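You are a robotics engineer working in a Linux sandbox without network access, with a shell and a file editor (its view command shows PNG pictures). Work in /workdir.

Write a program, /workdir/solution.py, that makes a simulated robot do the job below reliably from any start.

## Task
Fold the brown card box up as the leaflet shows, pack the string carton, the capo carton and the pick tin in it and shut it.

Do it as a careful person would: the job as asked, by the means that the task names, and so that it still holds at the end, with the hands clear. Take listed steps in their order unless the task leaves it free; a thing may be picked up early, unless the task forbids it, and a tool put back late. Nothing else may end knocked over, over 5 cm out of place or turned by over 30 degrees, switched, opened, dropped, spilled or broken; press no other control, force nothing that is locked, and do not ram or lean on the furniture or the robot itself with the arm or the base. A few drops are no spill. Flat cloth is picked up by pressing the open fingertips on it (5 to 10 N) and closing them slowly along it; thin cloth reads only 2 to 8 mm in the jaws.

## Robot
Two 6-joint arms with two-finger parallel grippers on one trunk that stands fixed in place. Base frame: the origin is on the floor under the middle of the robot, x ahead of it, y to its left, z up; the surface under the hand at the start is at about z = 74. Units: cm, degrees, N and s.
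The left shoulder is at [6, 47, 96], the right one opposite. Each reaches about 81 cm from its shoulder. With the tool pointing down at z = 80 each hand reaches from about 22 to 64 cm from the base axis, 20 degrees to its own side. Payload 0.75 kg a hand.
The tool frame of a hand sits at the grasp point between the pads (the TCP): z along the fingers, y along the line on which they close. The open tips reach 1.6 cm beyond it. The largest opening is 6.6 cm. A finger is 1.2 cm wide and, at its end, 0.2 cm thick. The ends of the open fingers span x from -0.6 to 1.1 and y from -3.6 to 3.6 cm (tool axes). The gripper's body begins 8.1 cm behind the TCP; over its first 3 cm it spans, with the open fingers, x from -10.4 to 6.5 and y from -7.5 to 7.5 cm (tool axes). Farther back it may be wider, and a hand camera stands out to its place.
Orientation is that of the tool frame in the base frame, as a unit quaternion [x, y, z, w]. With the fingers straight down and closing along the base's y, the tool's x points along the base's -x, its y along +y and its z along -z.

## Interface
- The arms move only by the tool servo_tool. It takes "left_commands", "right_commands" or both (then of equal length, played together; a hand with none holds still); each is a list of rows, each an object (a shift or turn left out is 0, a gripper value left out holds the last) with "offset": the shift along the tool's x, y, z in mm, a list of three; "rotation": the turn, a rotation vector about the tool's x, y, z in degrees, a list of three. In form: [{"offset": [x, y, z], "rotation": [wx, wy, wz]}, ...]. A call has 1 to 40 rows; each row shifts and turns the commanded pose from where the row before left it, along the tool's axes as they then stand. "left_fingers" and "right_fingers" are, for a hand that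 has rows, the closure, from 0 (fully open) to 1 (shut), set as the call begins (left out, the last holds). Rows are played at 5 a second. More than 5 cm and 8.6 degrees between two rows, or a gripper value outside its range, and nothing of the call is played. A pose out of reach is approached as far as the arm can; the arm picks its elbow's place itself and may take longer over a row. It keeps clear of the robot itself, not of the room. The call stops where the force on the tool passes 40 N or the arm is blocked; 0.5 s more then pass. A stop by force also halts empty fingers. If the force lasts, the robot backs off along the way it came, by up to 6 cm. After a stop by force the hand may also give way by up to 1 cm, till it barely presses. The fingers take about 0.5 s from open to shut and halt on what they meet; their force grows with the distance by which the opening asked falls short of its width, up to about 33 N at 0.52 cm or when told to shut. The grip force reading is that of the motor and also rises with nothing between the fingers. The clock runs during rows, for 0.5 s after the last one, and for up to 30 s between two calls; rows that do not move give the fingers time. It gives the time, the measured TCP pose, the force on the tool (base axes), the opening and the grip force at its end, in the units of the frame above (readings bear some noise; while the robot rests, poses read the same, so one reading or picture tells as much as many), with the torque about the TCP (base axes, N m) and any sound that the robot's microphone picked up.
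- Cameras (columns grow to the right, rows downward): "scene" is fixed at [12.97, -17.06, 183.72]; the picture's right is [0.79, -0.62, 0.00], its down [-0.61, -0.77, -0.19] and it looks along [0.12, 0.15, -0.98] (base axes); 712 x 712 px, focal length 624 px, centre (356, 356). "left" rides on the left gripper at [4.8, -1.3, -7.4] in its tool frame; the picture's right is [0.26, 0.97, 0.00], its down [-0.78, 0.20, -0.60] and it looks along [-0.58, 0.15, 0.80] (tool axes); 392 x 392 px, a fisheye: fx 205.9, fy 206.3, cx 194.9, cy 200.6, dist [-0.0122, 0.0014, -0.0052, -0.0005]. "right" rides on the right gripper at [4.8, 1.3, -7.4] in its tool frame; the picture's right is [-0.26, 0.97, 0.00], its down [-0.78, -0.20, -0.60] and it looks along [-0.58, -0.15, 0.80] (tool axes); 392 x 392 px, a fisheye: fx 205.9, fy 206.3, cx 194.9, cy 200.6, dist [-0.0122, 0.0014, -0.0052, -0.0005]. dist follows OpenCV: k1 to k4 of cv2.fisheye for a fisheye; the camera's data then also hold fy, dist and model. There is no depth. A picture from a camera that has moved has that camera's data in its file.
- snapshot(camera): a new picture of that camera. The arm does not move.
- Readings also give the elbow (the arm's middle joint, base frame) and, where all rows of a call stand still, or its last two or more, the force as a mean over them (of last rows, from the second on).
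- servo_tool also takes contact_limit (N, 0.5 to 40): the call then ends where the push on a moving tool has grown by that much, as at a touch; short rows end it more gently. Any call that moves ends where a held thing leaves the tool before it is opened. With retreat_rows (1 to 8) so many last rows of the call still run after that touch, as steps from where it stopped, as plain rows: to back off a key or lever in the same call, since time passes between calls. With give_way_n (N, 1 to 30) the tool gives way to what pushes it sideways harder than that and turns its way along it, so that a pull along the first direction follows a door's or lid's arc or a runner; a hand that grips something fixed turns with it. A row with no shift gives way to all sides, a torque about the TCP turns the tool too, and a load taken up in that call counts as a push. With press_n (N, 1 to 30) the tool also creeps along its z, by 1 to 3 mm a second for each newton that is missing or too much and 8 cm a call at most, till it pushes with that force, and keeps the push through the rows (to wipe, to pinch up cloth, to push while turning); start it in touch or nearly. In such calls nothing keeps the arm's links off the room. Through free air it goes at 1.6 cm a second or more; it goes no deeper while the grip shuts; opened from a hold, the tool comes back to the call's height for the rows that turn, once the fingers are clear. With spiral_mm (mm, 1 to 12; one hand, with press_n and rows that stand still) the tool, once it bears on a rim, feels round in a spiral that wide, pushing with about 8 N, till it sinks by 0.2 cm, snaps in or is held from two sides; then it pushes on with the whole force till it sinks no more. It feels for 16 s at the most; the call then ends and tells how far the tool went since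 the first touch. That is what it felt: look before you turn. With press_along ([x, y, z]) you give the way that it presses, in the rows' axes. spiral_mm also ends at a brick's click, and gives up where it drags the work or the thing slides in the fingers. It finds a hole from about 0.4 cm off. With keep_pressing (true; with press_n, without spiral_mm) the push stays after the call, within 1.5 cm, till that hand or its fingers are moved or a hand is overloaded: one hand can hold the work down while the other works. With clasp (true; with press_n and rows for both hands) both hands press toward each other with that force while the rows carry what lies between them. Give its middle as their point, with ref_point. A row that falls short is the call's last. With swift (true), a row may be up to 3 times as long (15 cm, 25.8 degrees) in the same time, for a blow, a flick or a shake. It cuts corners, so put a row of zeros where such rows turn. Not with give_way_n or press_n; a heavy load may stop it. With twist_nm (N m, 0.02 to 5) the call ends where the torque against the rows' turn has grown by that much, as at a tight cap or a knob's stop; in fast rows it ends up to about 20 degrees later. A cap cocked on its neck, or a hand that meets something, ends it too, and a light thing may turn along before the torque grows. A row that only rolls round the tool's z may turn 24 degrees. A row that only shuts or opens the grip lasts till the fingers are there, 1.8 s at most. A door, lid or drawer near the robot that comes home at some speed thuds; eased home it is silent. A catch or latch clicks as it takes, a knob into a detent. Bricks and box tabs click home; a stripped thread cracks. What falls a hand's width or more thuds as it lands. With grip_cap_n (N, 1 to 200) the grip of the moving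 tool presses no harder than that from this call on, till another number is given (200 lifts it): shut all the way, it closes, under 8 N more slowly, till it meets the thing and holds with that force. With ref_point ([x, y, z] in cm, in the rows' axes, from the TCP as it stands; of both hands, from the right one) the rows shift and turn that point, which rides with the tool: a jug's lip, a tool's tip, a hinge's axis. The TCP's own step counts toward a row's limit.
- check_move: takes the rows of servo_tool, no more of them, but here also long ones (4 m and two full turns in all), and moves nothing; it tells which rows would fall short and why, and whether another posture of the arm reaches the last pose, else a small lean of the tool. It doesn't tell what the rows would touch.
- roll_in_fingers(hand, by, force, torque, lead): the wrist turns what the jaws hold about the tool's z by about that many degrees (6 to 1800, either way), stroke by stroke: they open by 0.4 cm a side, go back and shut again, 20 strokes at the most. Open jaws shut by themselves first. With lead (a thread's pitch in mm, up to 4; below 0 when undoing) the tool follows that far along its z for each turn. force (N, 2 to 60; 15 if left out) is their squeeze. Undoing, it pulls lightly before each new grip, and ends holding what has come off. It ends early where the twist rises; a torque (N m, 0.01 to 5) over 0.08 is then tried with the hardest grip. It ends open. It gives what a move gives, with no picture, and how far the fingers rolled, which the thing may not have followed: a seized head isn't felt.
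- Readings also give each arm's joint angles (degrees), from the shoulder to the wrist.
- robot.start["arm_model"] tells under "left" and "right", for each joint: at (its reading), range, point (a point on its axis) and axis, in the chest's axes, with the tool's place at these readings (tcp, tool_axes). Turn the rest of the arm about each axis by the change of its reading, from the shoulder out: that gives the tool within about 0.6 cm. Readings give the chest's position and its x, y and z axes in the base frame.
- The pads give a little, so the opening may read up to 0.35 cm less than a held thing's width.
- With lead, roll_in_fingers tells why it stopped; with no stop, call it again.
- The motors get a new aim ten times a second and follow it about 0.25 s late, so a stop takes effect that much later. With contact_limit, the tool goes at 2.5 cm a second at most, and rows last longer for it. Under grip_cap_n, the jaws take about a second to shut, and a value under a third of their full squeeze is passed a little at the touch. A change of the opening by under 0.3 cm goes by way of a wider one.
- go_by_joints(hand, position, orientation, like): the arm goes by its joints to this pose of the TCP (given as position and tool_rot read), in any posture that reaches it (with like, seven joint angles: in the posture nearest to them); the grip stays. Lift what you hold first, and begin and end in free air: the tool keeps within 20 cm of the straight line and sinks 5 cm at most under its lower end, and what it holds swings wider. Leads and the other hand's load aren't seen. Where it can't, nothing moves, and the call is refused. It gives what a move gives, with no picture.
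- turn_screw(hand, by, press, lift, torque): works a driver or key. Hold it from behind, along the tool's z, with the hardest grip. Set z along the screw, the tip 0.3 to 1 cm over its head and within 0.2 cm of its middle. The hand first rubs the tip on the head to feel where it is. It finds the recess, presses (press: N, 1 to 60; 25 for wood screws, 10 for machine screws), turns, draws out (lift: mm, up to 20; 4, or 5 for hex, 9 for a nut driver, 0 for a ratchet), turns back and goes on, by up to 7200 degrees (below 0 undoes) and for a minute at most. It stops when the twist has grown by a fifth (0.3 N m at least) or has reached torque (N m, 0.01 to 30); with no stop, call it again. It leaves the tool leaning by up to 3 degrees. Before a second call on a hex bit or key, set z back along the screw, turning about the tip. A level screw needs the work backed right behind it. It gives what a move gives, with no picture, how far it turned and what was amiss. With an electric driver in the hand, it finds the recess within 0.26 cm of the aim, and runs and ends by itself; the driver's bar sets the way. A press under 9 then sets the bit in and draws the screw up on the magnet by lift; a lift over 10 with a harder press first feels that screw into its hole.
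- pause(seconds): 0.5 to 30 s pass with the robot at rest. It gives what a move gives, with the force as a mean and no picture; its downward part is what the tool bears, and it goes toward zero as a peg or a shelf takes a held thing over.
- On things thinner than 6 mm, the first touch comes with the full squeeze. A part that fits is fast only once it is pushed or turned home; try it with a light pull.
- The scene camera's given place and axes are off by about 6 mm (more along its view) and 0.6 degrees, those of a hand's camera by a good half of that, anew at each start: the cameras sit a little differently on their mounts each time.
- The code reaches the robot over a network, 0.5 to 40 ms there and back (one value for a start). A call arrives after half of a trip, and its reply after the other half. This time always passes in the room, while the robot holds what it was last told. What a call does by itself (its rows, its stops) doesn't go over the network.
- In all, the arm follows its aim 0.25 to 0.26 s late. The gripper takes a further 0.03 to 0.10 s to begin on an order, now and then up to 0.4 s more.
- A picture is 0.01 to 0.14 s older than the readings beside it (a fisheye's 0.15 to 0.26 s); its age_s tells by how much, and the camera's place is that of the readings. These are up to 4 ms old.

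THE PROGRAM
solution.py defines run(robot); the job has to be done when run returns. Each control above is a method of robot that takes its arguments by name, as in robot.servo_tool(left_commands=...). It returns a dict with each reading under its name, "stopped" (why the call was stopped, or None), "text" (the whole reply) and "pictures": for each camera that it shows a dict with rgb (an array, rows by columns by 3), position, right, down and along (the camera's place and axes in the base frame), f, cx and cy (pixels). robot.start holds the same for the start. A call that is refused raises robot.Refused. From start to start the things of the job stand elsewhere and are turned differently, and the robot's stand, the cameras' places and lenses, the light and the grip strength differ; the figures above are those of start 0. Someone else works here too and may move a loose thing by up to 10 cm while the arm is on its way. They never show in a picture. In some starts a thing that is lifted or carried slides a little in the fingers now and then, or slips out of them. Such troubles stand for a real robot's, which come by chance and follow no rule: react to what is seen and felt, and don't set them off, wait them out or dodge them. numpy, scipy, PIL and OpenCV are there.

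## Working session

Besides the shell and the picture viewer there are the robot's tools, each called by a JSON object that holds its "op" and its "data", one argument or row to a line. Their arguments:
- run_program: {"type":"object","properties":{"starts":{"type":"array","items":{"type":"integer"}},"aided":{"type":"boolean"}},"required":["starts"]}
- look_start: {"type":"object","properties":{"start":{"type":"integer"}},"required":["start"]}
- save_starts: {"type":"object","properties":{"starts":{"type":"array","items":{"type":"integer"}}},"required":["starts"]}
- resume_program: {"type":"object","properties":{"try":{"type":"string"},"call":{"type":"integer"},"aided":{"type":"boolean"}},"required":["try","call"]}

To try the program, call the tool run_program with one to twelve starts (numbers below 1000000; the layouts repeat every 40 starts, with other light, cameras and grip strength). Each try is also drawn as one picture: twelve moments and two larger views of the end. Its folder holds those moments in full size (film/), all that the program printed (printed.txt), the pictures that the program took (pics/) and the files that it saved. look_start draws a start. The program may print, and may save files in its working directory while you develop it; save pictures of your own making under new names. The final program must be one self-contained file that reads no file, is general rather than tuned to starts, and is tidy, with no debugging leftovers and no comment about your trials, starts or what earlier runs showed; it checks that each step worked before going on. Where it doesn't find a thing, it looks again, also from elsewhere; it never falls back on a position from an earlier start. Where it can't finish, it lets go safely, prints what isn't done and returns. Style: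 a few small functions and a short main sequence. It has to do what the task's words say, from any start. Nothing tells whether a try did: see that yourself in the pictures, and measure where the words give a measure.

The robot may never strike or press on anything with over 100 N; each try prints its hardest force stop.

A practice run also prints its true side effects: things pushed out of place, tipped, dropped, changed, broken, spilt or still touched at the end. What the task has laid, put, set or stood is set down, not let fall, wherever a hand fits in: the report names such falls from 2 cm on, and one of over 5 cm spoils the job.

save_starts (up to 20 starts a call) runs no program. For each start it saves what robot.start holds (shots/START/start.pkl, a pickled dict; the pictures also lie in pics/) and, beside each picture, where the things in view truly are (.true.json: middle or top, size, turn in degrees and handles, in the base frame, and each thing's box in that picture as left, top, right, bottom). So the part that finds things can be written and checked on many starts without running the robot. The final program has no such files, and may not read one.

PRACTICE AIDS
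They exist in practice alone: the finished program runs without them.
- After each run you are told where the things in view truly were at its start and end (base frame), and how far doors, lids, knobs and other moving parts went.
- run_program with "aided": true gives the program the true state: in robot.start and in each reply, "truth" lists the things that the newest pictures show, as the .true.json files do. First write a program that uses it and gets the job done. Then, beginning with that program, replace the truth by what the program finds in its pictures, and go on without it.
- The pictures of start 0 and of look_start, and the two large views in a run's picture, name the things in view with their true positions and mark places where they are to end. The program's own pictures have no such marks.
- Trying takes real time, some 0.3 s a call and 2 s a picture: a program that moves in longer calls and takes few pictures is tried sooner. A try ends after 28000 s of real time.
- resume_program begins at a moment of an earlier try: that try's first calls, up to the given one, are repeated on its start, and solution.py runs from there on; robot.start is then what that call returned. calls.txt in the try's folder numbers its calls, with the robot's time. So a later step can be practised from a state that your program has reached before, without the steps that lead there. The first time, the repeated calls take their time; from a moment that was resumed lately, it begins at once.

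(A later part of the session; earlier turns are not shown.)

```bash
cd /workdir; cat src/c_job.py
```

```text
# ---------------------------------------------------------------- keeping track

STATIONS = {"close": (34.7, 3, 174), "middle": (38.7, 1.8, 174), "turned": (38, 0.5, 186)}


class Job(Rig):
    """The rig and what it knows of the things. lead is the arm at the box's front, rear the one at its lid."""

    def __init__(self, robot):
        super().__init__(robot)
        self.box, self.goods = Thing(blank_panels(), CARD, brown), goods()
        self.lead, self.rear = self.arms

    def station(self, name):
        x, y, yaw = STATIONS[name]
        return frame(np.diag([1, SIGN[self.lead.side], 1])) @ frame(rz(yaw), (x, y, TABLE + CARD / 2))

    def other(self, arm):
        return self.rear if arm is self.lead else self.lead

    def at(self, x, y, z, lean=0, facing=(1, 0), finger=0):
        """A pose in the box's frame; the hand leans toward the lid."""
        return hand(self.box.pose, (x, y, z), facing, (0, lean), (0, finger))

    def withdraw(self, **options):
        away = {arm: arm.home for arm in self.arms if not near(arm.aim, arm.home, 1, 3)}
        if away:
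            self.travel(away, pace=4, **options)
        for arm in self.arms:
            if arm.guessed:
                self.swing(arm, arm.home)


def locate_box(box, pictures, hinges):
    """Tries the box's known place, and wherever else in its surroundings a picture seems to show it."""
    pose, angles = box.pose, box.angles
    best = (fit_thing(box, pictures, hinges), box.pose, box.angles)
    for picture in pictures:
        box.pose, box.angles = pose, angles
        search(box, picture, 13, range(-30, 31, 3))
        if not near(box.pose, best[1], 1.2, 4):
            count = fit_thing(box, pictures, hinges)
            if count > 1.2 * best[0]:
                best = (count, box.pose, box.angles)
    count, box.pose, box.angles = best
    return count


def look(job, arm, states=({},)):
    """Finds the box anew, and takes over the hinge angles, of those offered, that the pictures bear out best."""
    def score(state):
        box.angles = {**seen, **state}
        return support(box, pictures)
    box, pictures = job.box, [job.picture(), job.picture(arm)]
    pose, angles = box.pose, box.angles
    hinges = [name for name, angle in angles.items() if angle or name in states[0]]
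    count, seen = locate_box(box, pictures, hinges), box.angles
    if states[0]:
        box.angles = {**seen, **max(states, key=score)}
        count = fit_thing(box, pictures, hinges)
    if count < 60:
        box.pose, box.angles = pose, angles
        raise Snag("the box isn't seen")
    box.angles = {**angles, **{name: box.angles[name] for name in states[0]}}


def confirm(job, arm):
    """Refines the box's place just before a hand touches it."""
    pose = job.box.pose
    look(job, arm)
    expect(near(job.box.pose, pose, 1.5, 5), "the box has moved")


def span(arm, point):
    return np.linalg.norm((point - shoulder(arm.side))[:2])


def strain(arm, point):
    """How far a point lies outside the part of the table on which the arm works well upright."""
    return max(0, 31 - point[0], 25 - span(arm, point), span(arm, point) - 55)


def easiest(arm, poses, rows):
    spots = [(x, y, CARD / 2) for y in rows for x in (0, 3, -3, 6, -6)]
    return min(spots, key=lambda spot: sum(strain(arm, apply(T, spot)) for T in poses))


# ---------------------------------------------------------------- calibrating on the flat blank

VIEWS = [(31, 12, 92, 180, (0, 0)), (36, 24, 86, 110, (0, 0)), (38, 12, 88, 70, (0, 25)), (42, 12, 90, 10, (10, 0)),
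         (36, -2, 90, 100, (0, 25)), (36, -4, 90, 250, (0, 10)), (38, 8, 88, 200, (0, -22)), (32, 4, 86, 170, (-15, 15))]


def find_blank(job):
    box = job.box
    for arm in (None, *job.arms):
        box.pose, picture = job.station("middle"), job.picture(arm)
        search(box, picture, 26, range(0, 360, 3))
        if len(fit_camera(box, picture)[0]) > 120:
            box.pose = box.pose @ np.diag([-np.sign(box.pose[0, 0]), 1, 1, 1])
            job.lead, job.rear = job.arms if box.pose[1, 1] < 0 else job.arms[::-1]
            return
    raise Snag("the flat box isn't seen")


def gather_views(job, arm):
    box, known, views = job.box, job.box.pose, []
    for view in VIEWS:
        job.move({arm: [arm.own(*view)]}, pace=4.5, wait=0.4)
        picture = job.picture(arm)
        search(box, picture, 6, range(-9, 10, 3))
        picture.pose, box.pose = known @ np.linalg.inv(box.pose) @ picture.pose, known
        views.append((arm.joints, picture, fit_camera(box, picture)))
    job.withdraw()
    return [view for view in views if len(view[2][0]) >= 100]


def gather_touches(job, arm):
    touches = []
    for row in (-17, -5, 5) if arm is job.lead else (5, 17, 27):
        spot = easiest(arm, [job.box.pose], [row])
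        if strain(arm, apply(job.box.pose, spot)) < 1:
            job.travel({arm: job.at(*spot[:2], 1.5)}, height=4, jaws={arm: 0})
            job.move({arm: [(job.at(*spot[:2], -0.15), -4 * UP)]}, pace=0.5, wait=0.2)
            touches.append(arm.joints)
    job.withdraw()
    return touches


def solve_arms(box, pose, views, touches):
    """Fits each arm's joint offsets, shoulder and camera mount, and the blank's place, to views of it and touches on it."""
    def errors(v):
        box.pose, out = slid(pose, v), [v[:3]]
        for arm, w in zip(views, v[3:].reshape(-1, 15)):
            arm.offset, arm.shift, arm.mount = w[:6], w[6:9], arm.drawn_mount @ nudge(w[9:])
            for q, picture, edges in views[arm]:
                picture.pose = arm.true_pose(q) @ arm.mount
                out.append(misfit(picture, box, edges) / 4)
            out.append([(apply(arm.true_pose(q), TIP)[2] - TABLE - CARD) / 0.04 for q in touches.get(arm, ())])
            out.append(w / np.repeat([2.5, 2.5, 0.3, 0.5, 0.5], 3))
        return np.concatenate(out)
    errors(least_squares(errors, np.zeros(3 + 15 * len(views)), loss="soft_l1", xtol=1e-4, ftol=1e-5).x)
    for arm in views:
        arm.aim = arm.true_pose(arm.goal)


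def aim_scene_camera(job, picture):
    fit_camera(job.box, picture)
    job.scene_pose = picture.pose


def calibrate(job):
    """Learns where the hands and the cameras truly are."""
    for arm in job.arms:
        job.swing(arm, arm.home)
    find_blank(job)
    box, pose, scene = job.box, job.box.pose, job.picture()
    aim_scene_camera(job, scene)
    views = {arm: gather_views(job, arm) for arm in job.arms}
    locate_box(box, [job.picture()], ())
    expect(near(box.pose, pose, 0.3, 1), "the box was moved")
    expect(min(map(len, views.values())) >= 4, "the hands' cameras don't see the box well")
    solve_arms(box, pose, views, {})
    solve_arms(box, pose, views, {arm: gather_touches(job, arm) for arm in job.arms})
    aim_scene_camera(job, scene)


# ---------------------------------------------------------------- moving things about

def drag(job, paths, force):
    """Slides pressed fingertips along their paths, with what lies under them. The one that goes farther presses harder."""
    ways = {arm: apply(path[-1], TIP) - apply(arm.aim, TIP) for arm, path in paths.items()}
    longest = max(map(np.linalg.norm, ways.values()))
    pushes = {arm: force * (0.3 + 0.7 * np.linalg.norm(way) / longest) * (0.45 * unit(way) - UP) for arm, way in ways.items()}
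    job.move({arm: [(T, pushes[arm]) for T in (arm.aim, *path)] for arm, path in paths.items()}, pace=0.7)


def slide_box(job, goal):
    box = job.box
    pins = {arm: job.at(*easiest(arm, (box.pose, goal), rows))
            for arm, rows in ((job.lead, [-4.5]), (job.rear, [26, 22, 17]))}
    job.travel({arm: shifted(T, UP) for arm, T in pins.items()}, jaws=dict.fromkeys(pins, 0))
    confirm(job, job.lead)
    job.press(pins, 6)
    for _ in range(3):
        moves = [slid(box.pose, u / 5 * slide(box.pose, goal)) @ np.linalg.inv(box.pose) for u in range(1, 6)]
        drag(job, {arm: [M @ arm.aim for M in moves] for arm in pins}, 13)
        box.pose = goal
        look(job, job.lead)
        if near(box.pose, goal, 0.5, 1.5) or not near(box.pose, goal, 2, 6):
            break
    job.rise(*pins)


def shift_box(job, station):
    """Slides the box under two fingertips to where both hands reach the next fold."""
    job.withdraw()
    look(job, job.lead)
    for _ in range(4):
        if near(job.box.pose, job.station(station), 1.0, 2.5):
            return job.withdraw()
        slide_box(job, job.station(station))
    raise Snag("the box can't be slid into reach")


LOOKOUTS = [(30, 27, 98), (32, 46, 96), (44, 34, 96), (36, 12, 98)]


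def find(job, item):
    """Looks for a thing from one place after another; gives the arm that is nearer to it."""
    for view in LOOKOUTS:
        if not all(near(arm.aim, arm.own(*view), 1, 3) for arm in job.arms):
            job.travel({arm: arm.own(*view) for arm in job.arms}, jaws=dict.fromkeys(job.arms, 2 * JAW))
        if any(item.locate(job.picture(arm)) for arm in (None, *job.arms)):
            return min(job.arms, key=lambda arm: span(arm, item.place))
    raise Snag(f"the {item.name} isn't seen")


def tug(job, arm, item):
    """Draws a thing that lies too far off or too close in to where the hand can stand upright over it."""
    places = grid(np.arange(33, 60), np.arange(-45, 46), TABLE + item.half).reshape(-1, 3)
    goal = min((p for p in places if 28 < span(arm, p) < 52), key=lambda p: np.linalg.norm(p - item.place))
    lean = 28 * unit(goal - item.place)[:2]
    job.travel({arm: hand(frame(), item.place + 6 * UP, (-1, 0), lean)}, jaws={arm: 2 * JAW})
    item.locate(job.picture(arm))
    T = hand(frame(), item.place + item.half * UP, (-1, 0), lean)
    job.move({arm: [shifted(T, UP)]}, wait=0.6, jaws={arm: 0})
    job.press({arm: T}, 5)
    drag(job, {arm: [shifted(arm.aim, goal - item.place)]}, 5)
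    job.rise(arm)
    item.pose = frame(item.pose[:3, :3], goal)


GRIP_HEIGHT = 0.5


def grasp(arm, item):
    yaw = 180 if item.round else (heading(item.pose[:, 0]) - 90) % 180 + 90
    return hand(frame(), (*item.place[:2], TABLE + GRIP_HEIGHT), cs(yaw))


def pick(job, arm, item):
    if span(arm, item.place) > 57 or span(arm, item.place) < 23 or item.place[0] < 28:
        tug(job, arm, item)
    job.travel({arm: shifted(grasp(arm, item), 8 * UP)}, jaws={arm: 2 * JAW}, wait=0.2)
    expect(item.locate(job.picture(arm)), f"the {item.name} isn't under the hand")
    job.travel({arm: shifted(grasp(arm, item), 2.5 * UP)}, height=6)
    job.settle(arm)
    job.move({arm: [grasp(arm, item)]}, pace=1.2)
    job.grip(arm, 0, 18, wait=1.2)
    expect(abs(arm.width - item.width + 0.15) < 0.5, f"the {item.name} isn't in the hand")


def put(job, arm, item, T, height):
    job.travel({arm: shifted(T, (height - 1) * UP)}, height=height)
    job.settle(arm, 0.3)
    job.move({arm: [T]}, pace=1.0, wait=0.4)
    expect(arm.width > item.width - 0.7, f"the {item.name} slipped from the hand")
    job.grip(arm, arm.width + 0.9, wait=0.6)
    job.rise(arm, by=9)


def clearance(job, points):
    """How far these points stay from what the blank and the hand at its front will sweep."""
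    start, first, middle = job.box.pose, job.station("close"), job.station("middle")
    poses = [slid(start, u * slide(start, first)) for u in np.linspace(0, 1, 6)] + [middle, job.station("turned")]
    areas = [apply(T, job.box.rim) for T in poses] + [apply(middle, grid([-9, -1], [-37, -20], 0).reshape(-1, 3))]
    hulls = [cv2.convexHull(np.float32(area[:, :2])) for area in areas]
    return min(-cv2.pointPolygonTest(hull, tuple(point[:2]), True) for hull in hulls for point in points)


def free_place(job, arm, item):
    def cost(place):
        crowd = sum(max(0, 10 - np.linalg.norm((place - other.place)[:2])) for other in job.goods if other is not item)
        tight = max(0, 2.5 - clearance(job, place + item.rim[::4]))
        return np.linalg.norm(place - item.place) + 20 * (crowd + tight + strain(arm, place))
    return min((np.array([x, y * SIGN[arm.side], TABLE + item.half])
                for x in range(33, 58, 2) for y in (33, 37, 41, 45) if x < 48 or y > 40), key=cost)


def make_room(job):
    """Sets aside whatever lies where the box will be folded."""
    look(job, job.lead)
    arms = [find(job, item) for item in job.goods]
    for arm, item in zip(arms, job.goods):
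        if clearance(job, apply(item.pose, item.rim[::4])) < 1.5:
            job.withdraw()
            pick(job, arm, item)
            place = free_place(job, arm, item)
            put(job, arm, item, hand(frame(), (*place[:2], TABLE + GRIP_HEIGHT), (-1, 0)), 3.5)
            item.pose = frame(origin=place)


def pack(job, item):
    """Lays a thing in the box."""
    shift_box(job, "turned")
    arm = find(job, item)
    x, y = item.spot[0], item.spot[1] or (-3 if arm is job.lead else 3)
    pick(job, arm, item)
    put(job, arm, item, job.at(x, y, CARD / 2 + GRIP_HEIGHT), 7.5)
    item.pose = frame(origin=apply(job.box.pose, (x, y, item.half)))
    expect(any(np.linalg.norm(p - item.place) < 3 for p in item.patches(job.picture(arm))), f"the {item.name} isn't in the box")


# ---------------------------------------------------------------- folding

def crease(box, name):
    """A frame on a flat panel's crease, with x pointing out along the panel, and the panel's length."""
    _, point, axis, outline = box.parts[name]
    H = frame(rz(heading(axis) + 90), (*point, 0))
    return box.pose @ H, ((np.array(outline) - point) @ H[:2, 0]).max()


def stance(arm, H, u, h, roll=0, finger=0, tilt=0):
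    """The jaws across the crease H, with the point `finger` out from their middle at (u, h), rolled inward."""
    way = np.sign(H[:2, 1] @ [-1, SIGN[arm.side]])
    return hand(H, (u, 0, h), (0, way), (-roll, way * tilt), (finger, 0))


def hold(job, arm, spot, lean, force=18, facing=(1, 0)):
    """Pins the card down with shut fingertips."""
    T = job.at(*spot, lean, facing)
    job.travel({arm: shifted(T, UP)}, jaws={arm: 0})
    job.settle(arm, 0.25)
    job.press({arm: T}, force)


def pinch_rim(job, arm, name):
    """Pinches a flat panel between its rim and a fingertip pressed on the card just behind its crease."""
    H, length = crease(job.box, name)
    job.travel({arm: stance(arm, H, length / 2, 7)}, jaws={arm: 2 * JAW}, wait=0.2)
    confirm(job, arm)
    H, length = crease(job.box, name)
    T = stance(arm, H, -0.55, CARD / 2, -np.degrees(0.17 / length), -length / 2 - 0.6)
    job.move({arm: [shifted(T, 0.8 * UP)]}, pace=1.5, jaws={arm: length + 1.2})
    job.settle(arm)
    job.press({arm: T}, 8)
    job.grip(arm, length - 0.15, 14)
    arm.stay()


def prise(job, arm, name):
    """Rolls the pinched panel up about the pressed fingertip, so that it stays lifted enough for a finger."""
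    for _ in range(3):
        pinch_rim(job, arm, name)
        (H, length), half = crease(job.box, name), arm.width / 2
        u, _, h = apply(np.linalg.inv(H) @ arm.pose, TIP) + [-half, 0, 0.08]
        path = [(stance(arm, H, u, h, roll, -half), -18 * UP - 5 * H[:3, 0])
< truncated lines 351-356 >
...    job.move({arm: [(arm.aim, -3 * UP)]}, jaws={arm: arm.width + 0.6})
        job.rise(arm, by=4)
        job.box.angles[name] = 18 if held else 8
        if held:
            return
    raise Snag(f"the {name} can't be lifted")


def push_over(job, arm, name, angle, tilt):
    """Pushes a lifted panel round its crease with the outer finger and holds it there till the card has set."""
    def at(a, back=0, force=0.028):
        (c, s), r = cs(a), length - 1.1
        if a < 90:
            u, h = (length - 0.25) * c + CARD / 2 * s, max(0.6, length * s - 1.1 - 0.3 * c)
        else:
            u, h = r * c + CARD / 2 * s, r * s - CARD / 2 * c
        return stance(arm, H, u + back, h, 0, JAW, tilt), force * a * H[:3, :3] @ [-s, 0, c]
    (H, length), trim = crease(job.box, name), arm.trim
    job.move({arm: [at(0, 0.8)]}, pace=1.5)
    job.move({arm: [at(a) for a in (0, 15, 25, 35, *range(45, int(angle), 15), angle)]}, pace=0.7, wait=0.4)
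    job.settle(arm)
    job.move({arm: [(arm.aim, arm.push)]}, wait=4)
    arm.trim = trim
    job.move({arm: [at(a, 0, 0) for a in range(int(angle), 90, -15)] + [at(90, 2.5, 0)]}, pace=1.5)
    job.rise(arm, by=4)


FOLDS = {  # station, the holding fingertips' spot and lean, the pushing hand's tilt, least and wanted angle
    "far side": ("close", (2, 5.5), 25, 25, 82, 88),
    "near side": ("middle", (-2, 5.5), 25, 25, 82, 88),
    "far wing": ("middle", (3, 16.5), -38, 25, 88, 93),
    "near wing": ("turned", (5, 16.5), -38, 25, 88, 93),
    "flap": ("turned", (5, 16.5), -38, 0, 55, 66)}
KEEPS = 0.585


def fold_up(job, name):
    """Folds a side, a wing or the flap so far over that it springs back to the wanted angle."""
    station, spot, lean, tilt, least, wanted = FOLDS[name]
    box, arm = job.box, job.lead if "side" in name else job.rear
    shift_box(job, station)
    angle = wanted / KEEPS
    for _ in range(3):
        if box.angles[name] < 13:
            prise(job, arm, name)
        H, length = crease(box, name)
        job.travel({arm: stance(arm, H, length + 0.8, 8, 0, JAW, tilt)}, jaws={arm: 2 * JAW})
        hold(job, job.other(arm), (*spot, CARD / 2), lean)
        confirm(job, arm)
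        push_over(job, arm, name, angle, tilt)
        box.angles.update({name: wanted}, **{ear: -17 for ear, part in box.parts.items() if part[0] == name})
        gauge(job, arm, name)
        if box.angles[name] >= least:
            return
        if box.angles[name] > 0.75 * wanted:
            angle = min(168, angle + (wanted - box.angles[name]) / KEEPS)
    raise Snag(f"the {name} doesn't stay up")


def gauge(job, arm, name):
    """Measures a panel's angle from above the panel that it hangs on."""
    job.rise(job.other(arm))
    row = -4 if arm is job.lead else 26
    job.travel({arm: job.at(0, row, 12, 0, (0, np.sign(row))), job.other(arm): job.other(arm).home}, wait=0.2)
    look(job, arm, [{name: a} for a in range(0, 112, 4)])


def ear_grip(box, name, angle):
    s, e = np.sign(box.parts[name][3][0])
    upright = frame(np.array([[0, 0, s], [e, 0, 0], [0, 1, 0]]), (*box.parts[name][1], 0))
    return hand(box.frames(**{name: angle})[name] @ upright, (4.3, 0, 3.2), (-s, 0), (-8, 0))


def turn_ear(job, arm, name):
    """Grips an ear from above and turns it about its crease."""
    def card_held():
        expect(0.06 < arm.width < 0.6, f"the {name} isn't in the jaws")
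    box, start = job.box, max(0, job.box.angles[name])
    job.travel({arm: shifted(ear_grip(box, name, start), 5 * UP)}, jaws={arm: 2 * JAW}, wait=0.2)
    confirm(job, arm)
    job.move({arm: [ear_grip(box, name, start)]}, pace=1.5)
    job.settle(arm)
    job.grip(arm, 0, 20)
    card_held()
    job.move({arm: [ear_grip(box, name, a) for a in np.linspace(start, 152, 11)]}, pace=1.5, wait=6)
    card_held()
    job.move({arm: [ear_grip(box, name, a) for a in (135, 120, 105, 90)]}, pace=1.5)
    job.grip(arm, 2.5, wait=0.4)
    job.rise(arm, by=5)
    box.angles[name] = 88


def fold_ears(job, end):
    """Turns both ears at one end of the box inward."""
    shift_box(job, "middle")
    if end == "front":
        arm, spot, lean = job.lead, (0, 17.5, CARD / 2), 12
    else:
        arm, spot, lean = job.rear, (0, -17, CARD / 2), -12
    hold(job, job.other(arm), spot, lean, 12)
    for name in (f"far {end} ear", f"near {end} ear"):
        if job.box.angles[name] < 80:
            turn_ear(job, arm, name)
    job.rise(job.other(arm))


def astride(job, arm, u, h, lean, finger=0, push=(0, 0)):
    """A pose across the front wall's crease, leaning outward, and the push that goes with it."""
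    H, _ = crease(job.box, "front")
    return stance(arm, H, u, h, -lean, finger), H[:3, :3] @ [push[0], 0, push[1]]


def on_arc(job, arm, radius, angle, lean, finger=0, force=2):
    c, s = cs(angle)
    return astride(job, arm, radius * c, radius * s, lean, finger, (-force * s, force * c))


def scoop_front(job, arm):
    """Lifts the front wall from under its rim, so far that it stays slanting."""
    job.travel({arm: astride(job, arm, 13, 0.5, 45)[0]}, jaws={arm: 0})
    arc = ((10.8, 2), (10.3, 12), (9.7, 28), (9, 45), (8.6, 65), (8.4, 85))
    job.move({arm: [on_arc(job, arm, *point, 45) for point in arc]}, pace=0.8, wait=1)
    job.move({arm: [on_arc(job, arm, *point, 45, force=0) for point in ((8.6, 60), (9, 35), (14, 25), (15, 50))]}, pace=2)


def crease_inner_wall(job, arm):
    """Grips the inner wall and bends its own crease. Else the top strip would take the bend and the tabs hit the floor."""
    def at(front, slope, along=2.4, force=0):
        (c, s), way = cs(front), np.array(cs(slope))
        T, push = astride(job, arm, *(5.97 * np.array([c, s]) + along * way), 90 - slope, 0, (force * s, -force * c))
        return shifted(T, 5 * job.box.pose[:3, 0]), push
    front, slope = job.box.angles["front"], sum(job.box.angles[name] for name in LOCKED)
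    job.move({arm: [at(front, slope, 8)]}, jaws={arm: 2 * JAW})
    job.move({arm: [at(front, slope)]}, pace=1.5)
    job.settle(arm, 0.25)
    job.grip(arm, 0, 28)
    expect(0.04 < arm.width < 0.6, "the inner wall isn't in the jaws")
    job.move({arm: [at(*point, force=3.5) for point in np.linspace((front - 5, slope + 10), (6, 128), 8)]}, pace=1.2, wait=3)
    job.move({arm: [at(20, 105), at(35, 105)]}, pace=1.5)
    job.grip(arm, 3, wait=0.4)
    job.move({arm: [at(35, 105, 7), astride(job, arm, 11, 10, 30)]})
    job.box.angles.update(front=35, top=5, inner=66)


# The hand's lean, the outer fingertip's height and the opening, stage by stage.
ROLL = ((40, 4.2, 4.8), (25, 4, 4.5), (10, 3.3, 4.1), (4, 2.6, 3.6), (0, 1.8, 3.1), (0, 1.5, 2.4), (0, 1.5, 1.6), (0, 1.5, 0))
LOCKED = {"front": 90, "top": 80, "inner": 100}
SLANTING = [{"front": a, "top": top, "inner": inner}
            for a in range(0, 66, 6) for top, inner in ((0, 0), (0, 18), (5, 66), (40, 66))]


def roll_over_ears(job, arm):
    """Stands the front wall up with the outer finger, rolls the inner wall down with the other and clamps the two."""
    arc = [on_arc(job, arm, 4.2, a, 60, 2.5) for a in np.linspace(job.box.angles["front"] - 10, 84, 6)]
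    job.move({arm: [shifted(arc[0][0], -6 * job.box.pose[:3, 1])]}, jaws={arm: 5})
    job.move({arm: arc}, pace=0.8, wait=0.6)
    for lean, h, width in ROLL:
        with suppress(Slip):
            job.move({arm: [astride(job, arm, 0.35, h, lean, max(width, 0.9) / 2, (-3, -2))]},
                     pace=0.8, jaws={arm: width}, grip_cap_n=20)
    job.grip(arm, 0, 20)
    job.box.angles.update(LOCKED)
    expect(0.7 < arm.width < 1.5, "the front wall isn't in the jaws")
    arm.stay()
    job.move({arm: [(arm.aim, -2 * UP)]}, wait=0.4, jaws={arm: 0}, grip_cap_n=7)


def press_tabs_home(job, arm):
    """Presses on the inner edge of the clamped wall's top till the tabs are heard."""
    def top(y, z):
        return job.at(7, y, z, 25, (0, 1))
    job.heard = ""
    job.rise(arm, by=7)
    job.move({arm: [top(0.4, 9), top(-7, 7.2)]}, pace=2)
    for y in (-8.05, -7.8, -8.3):
        confirm(job, arm)
        job.move({arm: [top(y, 6.6)]})
        job.settle(arm)
        for force in (3, 10, 16, 22, 27):
            job.move({arm: [(top(y, 5.5), -force * UP)]}, pace=0.4, wait=0.4)
            if "click" in job.heard or not near(arm.pose, arm.aim, 1.2, 10):
                break
        job.rise(arm, by=1.5)
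        if "click" in job.heard:
            break
    job.move({arm: [top(0.4, 10), arm.home]})


def close_front(job):
    """Raises the front wall and rolls it over till its tabs click into the floor."""
    box, lead = job.box, job.lead
    shift_box(job, "middle")
    look(job, lead, SLANTING)
    if box.angles["front"] < 8 and box.angles["inner"] < 12:
        prise(job, lead, "inner")
    job.travel({lead: astride(job, lead, 13, 9, 0)[0]}, jaws={lead: 2 * JAW})
    hold(job, job.rear, (0, 4.5, CARD / 2), 34)
    confirm(job, lead)
    if box.angles["front"] < 22:
        scoop_front(job, lead)
        job.grip(lead, 2 * JAW, wait=0.4)
        look(job, lead, SLANTING)
        expect(box.angles["front"] > 22, "the front wall doesn't stay lifted")
    if box.angles["inner"] < 45:
        crease_inner_wall(job, lead)
    roll_over_ears(job, lead)
    press_tabs_home(job, job.rear)
    job.grip(lead, 2 * JAW, wait=0.6)
    job.rise(lead, by=7)
    job.withdraw()
    look(job, lead, [LOCKED] + SLANTING)
    expect("click" in job.heard and box.angles["front"] > 80, "the front wall's tabs aren't locked")


# ---------------------------------------------------------------- the lid

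LID_STATES = [{"back": back, "lid": lid} for back in range(0, 70, 6) for lid in range(0, back + 13, 6)]


def lift_by_wing(job, arm):
    def wing(back, up=0):
        return hand(job.box.frames(back=back, lid=back / 6)["lid"], (9.2, 24, 2.2 + up), (0, 1), (0, 35))
    job.travel({arm: wing(0, 4)}, jaws={arm: 4})
    job.settle(arm)
    job.move({arm: [wing(0)]}, pace=1.5)
    job.grip(arm, 0, 15)
    expect(0.06 < arm.width < 0.6, "the lid's wing isn't in the jaws")
    job.move({arm: [wing(a) for a in range(5, 61, 5)]}, pace=1.5, wait=3)
    job.move({arm: [wing(a) for a in (50, 40, 30, 22)]}, pace=2)
    job.grip(arm, 2.5, wait=0.4)
    job.move({arm: [wing(22, 6), job.at(0, 36, 18, 30)]})


def raise_lid(job):
    """Lifts the lid by a wing and then pushes it over from behind, so that the back wall and the lid stay up."""
    def behind(back, lid, along):
        return job.at(*apply(np.linalg.inv(box.pose) @ box.frames(back=back, lid=lid)["lid"], (0, 13.96 + along, -0.3)), 50)
    box, rear = job.box, job.rear
    job.withdraw()
    look(job, job.lead, LID_STATES)
    hold(job, job.lead, (0, -8.45, 5.5), -35, 8, (0, -1))
    confirm(job, rear)
    if box.angles["back"] < 18:
        lift_by_wing(job, rear)
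    job.move({rear: [job.at(0, 38, 14, 35), job.at(0, 34, 1.2, 50)]}, jaws={rear: 0})
    job.move({rear: [behind(*w) for w in ((3, 1, 14.5), (20, 10, 14.5), (35, 22, 14), (50, 35, 11), (62, 48, 8),
                                          (75, 58, 6), (84, 65, 6))]}, pace=1, wait=4)
    job.move({rear: [job.at(0, 15, 9, 50), job.at(0, 24, 12, 50)]}, pace=2)
    job.rise(job.lead, by=0.7)
    job.move({job.lead: [job.at(0, -14, 9, -35, (0, -1))]})
    job.withdraw()
    box.angles.update(back=50, lid=38)
    look(job, job.lead, LID_STATES)
    expect(box.angles["back"] > 38, "the lid doesn't stay up")


def tuck_flap(job):
    """One hand brings the lid down with both fingertips while the other steers the flap in behind the front wall."""
    def over(y, z=7.0, force=0):
        return job.at(0, y, z, 42, finger=-2.8), -force * UP

    def ahead(y, z, force=0):
        return job.at(0, y, z, -55), force * job.box.pose[:3, 1]
    lead, rear = job.lead, job.rear
    job.move({lead: [ahead(-14, 9), ahead(-11, 2.5)], rear: [over(24, 12), over(14)]}, jaws={lead: 0, rear: 5.6})
    confirm(job, lead)
    job.move({lead: [ahead(-9, 2.5)]}, pace=1)
    job.move({rear: [over(7), over(4.5, 7, 1.5)]}, pace=1)
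    job.settle(rear)
    job.move({lead: [ahead(-13, 3.5), ahead(-13.5, 9.2)]})
    for point in ((-9.3, 9.2), (-8, 8.8, 2), (-7, 8.5, 3), (-6.2, 8.4, 3)):
        job.move({lead: [ahead(*point)]}, pace=1)
    for z, point in ((6.6, (-6.5, 7.3, 3)), (6.15, (-7.1, 6.3, 3))):
        job.move({rear: [over(4.4, z, 2)], lead: [ahead(*point)]}, pace=0.7)
    job.move({lead: [ahead(-11, 8)]}, pace=1)
    job.move({lead: [ahead(-11, 11), job.at(0, -6, 11, -35)]})
    for z, force in ((7, 1), (6, 2), (5.45, 3), (5.45, 7)):
        job.move({lead: [(job.at(0, -6, z, -35), -force * UP)]}, pace=0.5)
    job.move({rear: [over(8, 9)]}, wait=6)


SHUT = {"back": 88, "lid": 92}


def shut_lid(job):
    """Shuts the lid with its wings and flap inside the walls."""
    job.withdraw()
    look(job, job.lead, LID_STATES)
    tuck_flap(job)
    job.rise(job.lead, by=6)
    job.withdraw(wait=3)
    job.box.angles.update(SHUT)
    look(job, job.lead, [SHUT] + [{"back": back, "lid": lid} for back in range(46, 89, 6) for lid in range(44, 81, 6)])
    expect(job.box.angles["back"] + job.box.angles["lid"] > 174, "the lid doesn't stay shut")


# ---------------------------------------------------------------- the whole job

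def back_off(job):
    """Sets down what a hand carries, opens the jaws and draws both hands out the way their fingers point."""
    for arm in job.arms:
        arm.stay()
        if arm.squeeze > 5 and any(abs(arm.width - item.width) < 0.6 for item in job.goods):
            with suppress(Snag):
                drop = apply(arm.pose, TIP)[2] - TABLE - GRIP_HEIGHT
                job.move({arm: [shifted(arm.aim, -max(0, drop) * UP)]}, pace=0.5, contact_limit=12)
        with suppress(Snag):
            job.grip(arm, 2 * JAW if arm.width > 0.1 else 0, wait=0.6)
        for _ in range(5):
            if apply(arm.pose, TIP)[2] < TABLE + 9:
                arm.stay()
                with suppress(Snag):
                    job.move({arm: [shifted(arm.aim, 2 * (UP - arm.aim[:3, 2]))]}, pace=1.5)
    for arm in job.arms:
        with suppress(Snag):
            job.travel({arm: arm.home})
        with suppress(job.robot.Refused):
            job.swing(arm, arm.home)


def attempt(job, step, *args):
    for _ in range(5):
        try:
            return step(job, *args)
        except (Snag, job.robot.Refused) as snag:
            trouble = snag
            back_off(job)
    raise Unfinished(trouble)


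def plan(job):
    return [(calibrate,), (make_room,),
            (fold_up, "far side"), (fold_up, "near side"), (fold_ears, "front"), (fold_ears, "back"), (close_front,),
            (fold_up, "far wing"), (fold_up, "near wing"), (fold_up, "flap"),
            *((pack, item) for item in job.goods), (raise_lid,), (shut_lid,)]


def run(robot):
    job = Job(robot)
    try:
        for step in plan(job):
            attempt(job, *step)
    except Unfinished as trouble:
        print(f"The box isn't packed and shut: {trouble}.")
```

```bash
cd /workdir; cat src/a_kin.py
```

```text
"""Folds a mailer box up from its flat blank, packs two cartons and a tin in it and shuts it. Units: cm, degrees, N."""
from contextlib import suppress

import cv2
import numpy as np
from scipy.optimize import least_squares
from scipy.spatial.transform import Rotation as Rot

TABLE = 74.0
CARD = 0.28
JAW = 3.3
TIP = np.array([0.5, 0.0, 1.6])
UP = np.array([0.0, 0.0, 1.0])
SIGN = {"left": 1.0, "right": -1.0}


class Snag(Exception):
    """A step went wrong and may be tried again."""


class Slip(Snag):
    """What the jaws held has left them."""


class Unfinished(Exception):
    """A step can't be done."""


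def expect(condition, otherwise):
    if not condition:
        raise Snag(otherwise)


# ---------------------------------------------------------------- geometry

def cs(angle):
    return np.cos(np.radians(angle)), np.sin(np.radians(angle))


def turn(vector):
    return cv2.Rodrigues(np.radians(np.asarray(vector, float)))[0]


def rotvec(R):
    return Rot.from_matrix(R).as_rotvec(degrees=True)


def ry(angle):
    return turn([0, angle, 0])


def rz(angle):
    return turn([0, 0, angle])


def heading(v):
    return np.degrees(np.arctan2(v[1], v[0]))


def unit(v):
    return v / (np.linalg.norm(v, axis=-1, keepdims=True) + 1e-12)


def dot(a, b):
    return np.sum(a * b, axis=-1)


def frame(R=np.eye(3), origin=(0, 0, 0)):
    T = np.eye(4)
    T[:3, :3], T[:3, 3] = R, origin
    return T


def apply(T, points):
    return np.asarray(points, float) @ T[:3, :3].T + T[:3, 3]


def shifted(T, v):
    return frame(T[:3, :3], T[:3, 3] + v)


def nudge(v):
    return frame(turn(v[:3]), v[3:])


def gap(A, B):
    return np.linalg.norm(A[:3, 3] - B[:3, 3]), np.linalg.norm(rotvec(B[:3, :3] @ A[:3, :3].T))


def near(A, B, distance, angle):
    return np.less(gap(A, B), (distance, angle)).all()


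def slid(T, v):
    """The frame T moved along the table by (x, y, yaw)."""
    return frame(rz(v[2]) @ T[:3, :3], T[:3, 3] + [v[0], v[1], 0])


def slide(A, B):
    return np.array([*(B - A)[:2, 3], heading(B[:3, :3] @ A[0, :3])])


# ---------------------------------------------------------------- the arms

SAG = np.array([0, 0.13, 0.27, 0, 0, 0])
DRAG = np.array([0.22, 0.18, 0.3, 0.15, 0.17, 0.25])
DRAG_PER_LOAD = np.array([0, 0.075, 0.045, 0, 0, 0])
GIVE = np.array([0.75, 0.26, 0.22, 1.0, 0.42, 1.3])


def shoulder(side):
    return np.array([6, 47 * SIGN[side], 96])


def forward(side, q):
    s = SIGN[side]
    base = rz(-s * q[0])
    R = base @ ry(q[1] + q[2]) @ rz(-s * q[3]) @ ry(q[4]) @ rz(-s * q[5])
    wrist = base @ (ry(q[1]) @ [6, 0, 30] + ry(q[1] + q[2]) @ [0, 0, 30])
    return frame(R, shoulder(side) + wrist + 20 * R[:, 2])


def inverse(side, T):
    s, w = SIGN[side], T[:3, 3] - 20 * T[:3, 2] - shoulder(side)
    d, upper = np.linalg.norm(w), np.hypot(6, 30)
    a = np.degrees(np.arccos(np.clip((upper ** 2 + d * d - 900) / (2 * upper * d), -1, 1)))
    b = np.degrees(np.arccos(np.clip((900 + d * d - upper ** 2) / (60 * d), -1, 1)))
    lean = heading([w[2], np.hypot(w[0], w[1])])
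    q2 = lean - a - heading([30, 6])
    M = (rz(heading(w)) @ ry(lean + b)).T @ T[:3, :3]
    return np.array([-s * heading(w), q2, lean + b - q2, -s * heading(M[:, 2]),
                     np.degrees(np.arccos(np.clip(M[2, 2], -1, 1))), -s * heading([-M[2, 0], M[2, 1]])])


def jacobian(side, q):
    T, moved = forward(side, q), [forward(side, q + step) for step in 0.01 * np.eye(6)]
    return np.array([[*(U - T)[:3, 3], *rotvec(U[:3, :3] @ T[:3, :3].T)] for U in moved]).T / 0.01


def load(side, q):
    upper, fore = (ry(q[1]) @ [6, 0, 30])[0], 30 * cs(q[1] + q[2])[1]
    outer = 6.4 * (rz(SIGN[side] * q[0]) @ forward(side, q)[:3, 2])[0] + 1.15 * fore
    return np.array([0, outer + 2 * upper, outer, 0, 0, 0]) / 10


def attitude(side, T):
    """The tool's tilt from upright and its turn about the vertical, within the wrist's range."""
    tilt = unit(np.cross(-UP, T[:3, 2])) * np.degrees(np.arccos(np.clip(-T[2, 2], -1, 1)))
    return np.array([*tilt[:2], SIGN[side] * ((SIGN[side] * heading(turn(-tilt) @ T[:3, 0]) + 35) % 360 - 35)])


def between(side, A, B, u):
    a = (1 - u) * attitude(side, A) + u * attitude(side, B)
    return frame(turn([*a[:2], 0]) @ rz(a[2]) @ turn([180, 0, 0]), (1 - u) * A[:3, 3] + u * B[:3, 3])


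def hand(B, point, facing=(1, 0), lean=(0, 0), finger=(0, 0)):
    """The tool's pose that puts the fingertips' middle, or the tip that is `finger` off it, at a point of frame B."""
    M = B[:3, :3] @ turn([-lean[1], lean[0], 0])
    x, z = M @ [*facing, 0], -M[:, 2]
    R = np.column_stack([x, np.cross(z, x), z])
    return frame(R, apply(B, point) - M @ [*finger, 0] - R @ TIP)


def read_pose(reading, side):
    return frame(Rot.from_quat(reading[side + "_tool_rot"]).as_matrix(), reading[side + "_position"])


def camera_pose(cam):
    axes = np.column_stack([cam["right"], cam["down"], cam["along"]])
    return frame(Rot.from_matrix(axes).as_matrix(), cam["position"])


class Arm:
    """Turns true poses and wanted pushes into rows, allowing for the joints' offsets, sag, friction and give."""

    def __init__(self, side, reading):
        self.side, self.offset, self.shift = side, np.zeros(6), np.zeros(3)
        self.mount = self.drawn_mount = np.linalg.inv(read_pose(reading, side)) @ camera_pose(reading["pictures"][side])
        self.read(reading)
        self.restart()

    def read(self, reading):
        self.joints = inverse(self.side, read_pose(reading, self.side))
        self.width, self.squeeze = reading[self.side + "_gripper_width"], reading[self.side + "_finger_force"]

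    @property
    def pose(self):
        return self.true_pose(self.joints)

    def true_pose(self, q):
        return shifted(forward(self.side, q + self.offset), self.shift)

    def joints_for(self, T):
        return inverse(self.side, shifted(T, -self.shift)) - self.offset

    def own(self, x, y, z, facing=180, lean=(0, 0)):
        """A pose given for the left arm, mirrored for the right."""
        return hand(frame(np.diag([1, SIGN[self.side], 1])), (x, y, z), cs(facing), lean)

    @property
    def home(self):
        return self.own(30, 27, 98)

    def restart(self):
        self.way, self.trim, self.push = np.zeros(6), np.zeros(6), np.zeros(3)
        self.lead = -SAG * load(self.side, self.joints)
        self.guess_command()

    def guess_command(self):
        self.command, self.guessed = forward(self.side, self.joints + self.lead), True
        self.stay()

    def stay(self):
        self.aim, self.goal = self.pose, self.joints

    def step(self, aim, push):
        q = self.joints_for(aim)
        self.way = np.clip(self.way + (q - self.goal) / 0.1, -1, 1)
        self.aim, self.goal, self.push = aim, q, push
        weight, J = load(self.side, q), jacobian(self.side, q)
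        torque = 0.573 * J[:3].T @ push + J[3:].T @ np.cross(aim[:3, :3] @ TIP, push) / 100
        self.lead = (DRAG + DRAG_PER_LOAD * np.abs(weight)) * self.way - SAG * weight + GIVE * torque + self.trim
        D = np.linalg.inv(self.command) @ forward(self.side, q + self.lead)
        v = np.r_[rotvec(D[:3, :3]), D[:3, 3]]
        v /= max(1, np.linalg.norm(v[:3]) / 8.4, np.linalg.norm(v[3:]) / 4.9)
        self.command = self.command @ nudge(v)
        return {"offset": list(10 * v[3:]), "rotation": list(v[:3])}


class Rig:
    """Both arms and the three cameras."""

    def __init__(self, robot):
        self.robot, self.heard, self.pictures = robot, "", {}
        self.arms = [Arm(side, robot.start) for side in SIGN]
        self.scene_pose = camera_pose(robot.start["pictures"]["scene"])

    def take(self, reading):
        self.heard, self.pictures = self.heard + reading["text"], {}
        for arm in self.arms:
            arm.read(reading)

    def picture(self, arm=None):
        name = arm.side if arm else "scene"
        if name not in self.pictures:
            cam = self.robot.snapshot(camera=name)["pictures"][name]
            self.pictures[name] = Picture(cam, arm.pose @ arm.mount if arm else self.scene_pose)
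        return self.pictures[name]

    def play(self, rows, **options):
        fell_short = False
        for i in range(0, max(map(len, rows.values())), 40):
            reading = self.robot.servo_tool(**{arm.side + "_commands": r[i:i + 40] for arm, r in rows.items()}, **options)
            self.take(reading)
            if reading["stopped"]:
                self.resume(rows)
                raise (Slip if "left the tool" in reading["stopped"] else Snag)(reading["stopped"])
            fell_short = fell_short or "out of reach" in reading["text"]
        if fell_short:
            close = all(near(arm.pose, arm.aim, 1, 4) for arm in rows)
            for arm in rows:
                arm.guess_command()
            expect(close, "a pose is out of reach")

    def resume(self, stopped):
        """A stop makes both arms stay where they are; one that was holding something down takes its push up again."""
        for arm in self.arms:
            aim, push = arm.aim, arm.push
            arm.restart()
            if arm not in stopped and push.any():
                self.move({arm: [(aim, push)]})

    def move(self, paths, pace=3.0, wait=0.0, jaws=None, **options):
        """Plays each arm's poses, or (pose, push) pairs, in step. pace: cm a row; wait: s; jaws: each arm's opening."""
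        paths = {arm: [w if isinstance(w, tuple) else (w, np.zeros(3)) for w in path] for arm, path in paths.items()}
        rows = {arm: [] for arm in paths}
        for i in range(max(map(len, paths.values()))):
            legs = {arm: (arm.aim, arm.push, *path[min(i, len(path) - 1)]) for arm, path in paths.items()}
            n = 1 + int(max(max(gap(A, B)[0] / pace, np.linalg.norm(G - F) / 4,
                                np.linalg.norm(attitude(arm.side, A) - attitude(arm.side, B)) / min(6.5, 5 * pace))
                            for arm, (A, F, B, G) in legs.items()))
            for arm, (A, F, B, G) in legs.items():
                rows[arm] += [arm.step(between(arm.side, A, B, j / n), F + (G - F) * j / n) for j in range(1, n + 1)]
        for arm, width in (jaws or {}).items():
            options[arm.side + "_fingers"] = float(np.clip(1 - width / (2 * JAW), 0, 1))
        self.play({arm: r + [{}] * round(5 * wait) for arm, r in rows.items()}, **options)

    def grip(self, arm, width, force=20, wait=1.0):
        self.move({arm: [(arm.aim, arm.push)]}, wait=wait, jaws={arm: width}, grip_cap_n=force)

    def travel(self, goals, height=8, **options):
        """Goes to each arm's goal with the fingertips at least so high over the table on the way."""
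        def over(T):
            return shifted(T, max(0, TABLE + height + JAW * abs(T[2, 1]) - apply(T, TIP)[2]) * UP)
        self.move({arm: [over(arm.aim), over(T), T] for arm, T in goals.items()}, **options)

    def swing(self, arm, aim):
        """Goes by the joints, after which the robot's commanded pose is known exactly."""
        q = arm.joints_for(aim)
        command = forward(arm.side, q - SAG * load(arm.side, q))
        self.take(self.robot.go_by_joints(hand=arm.side, position=list(command[:3, 3]),
                                          orientation=list(Rot.from_matrix(command[:3, :3]).as_quat())))
        arm.restart()
        arm.command, arm.aim, arm.goal, arm.guessed = command, aim, q, False

    def settle(self, arm, within=0.12):
        for _ in range(3):
            if near(arm.pose, arm.aim, within, 5 * within):
                break
            arm.trim = arm.trim + np.clip(0.8 * (arm.goal - arm.joints), -1, 1)
            arm.goal = arm.joints
            self.play({arm: [arm.step(arm.aim, arm.push), {}]})

    def press(self, goals, force):
        self.move({arm: [(T, -3 * UP)] for arm, T in goals.items()}, pace=0.4, wait=0.2)
        for arm in goals:
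            arm.stay()
        self.move({arm: [(arm.aim, -force * UP)] for arm in goals})

    def rise(self, *arms, by=2):
        for arm in arms:
            arm.stay()
        self.move({arm: [shifted(arm.aim, min(by, 2) * UP), shifted(arm.aim, by * UP)] for arm in arms}, pace=1.5)
```

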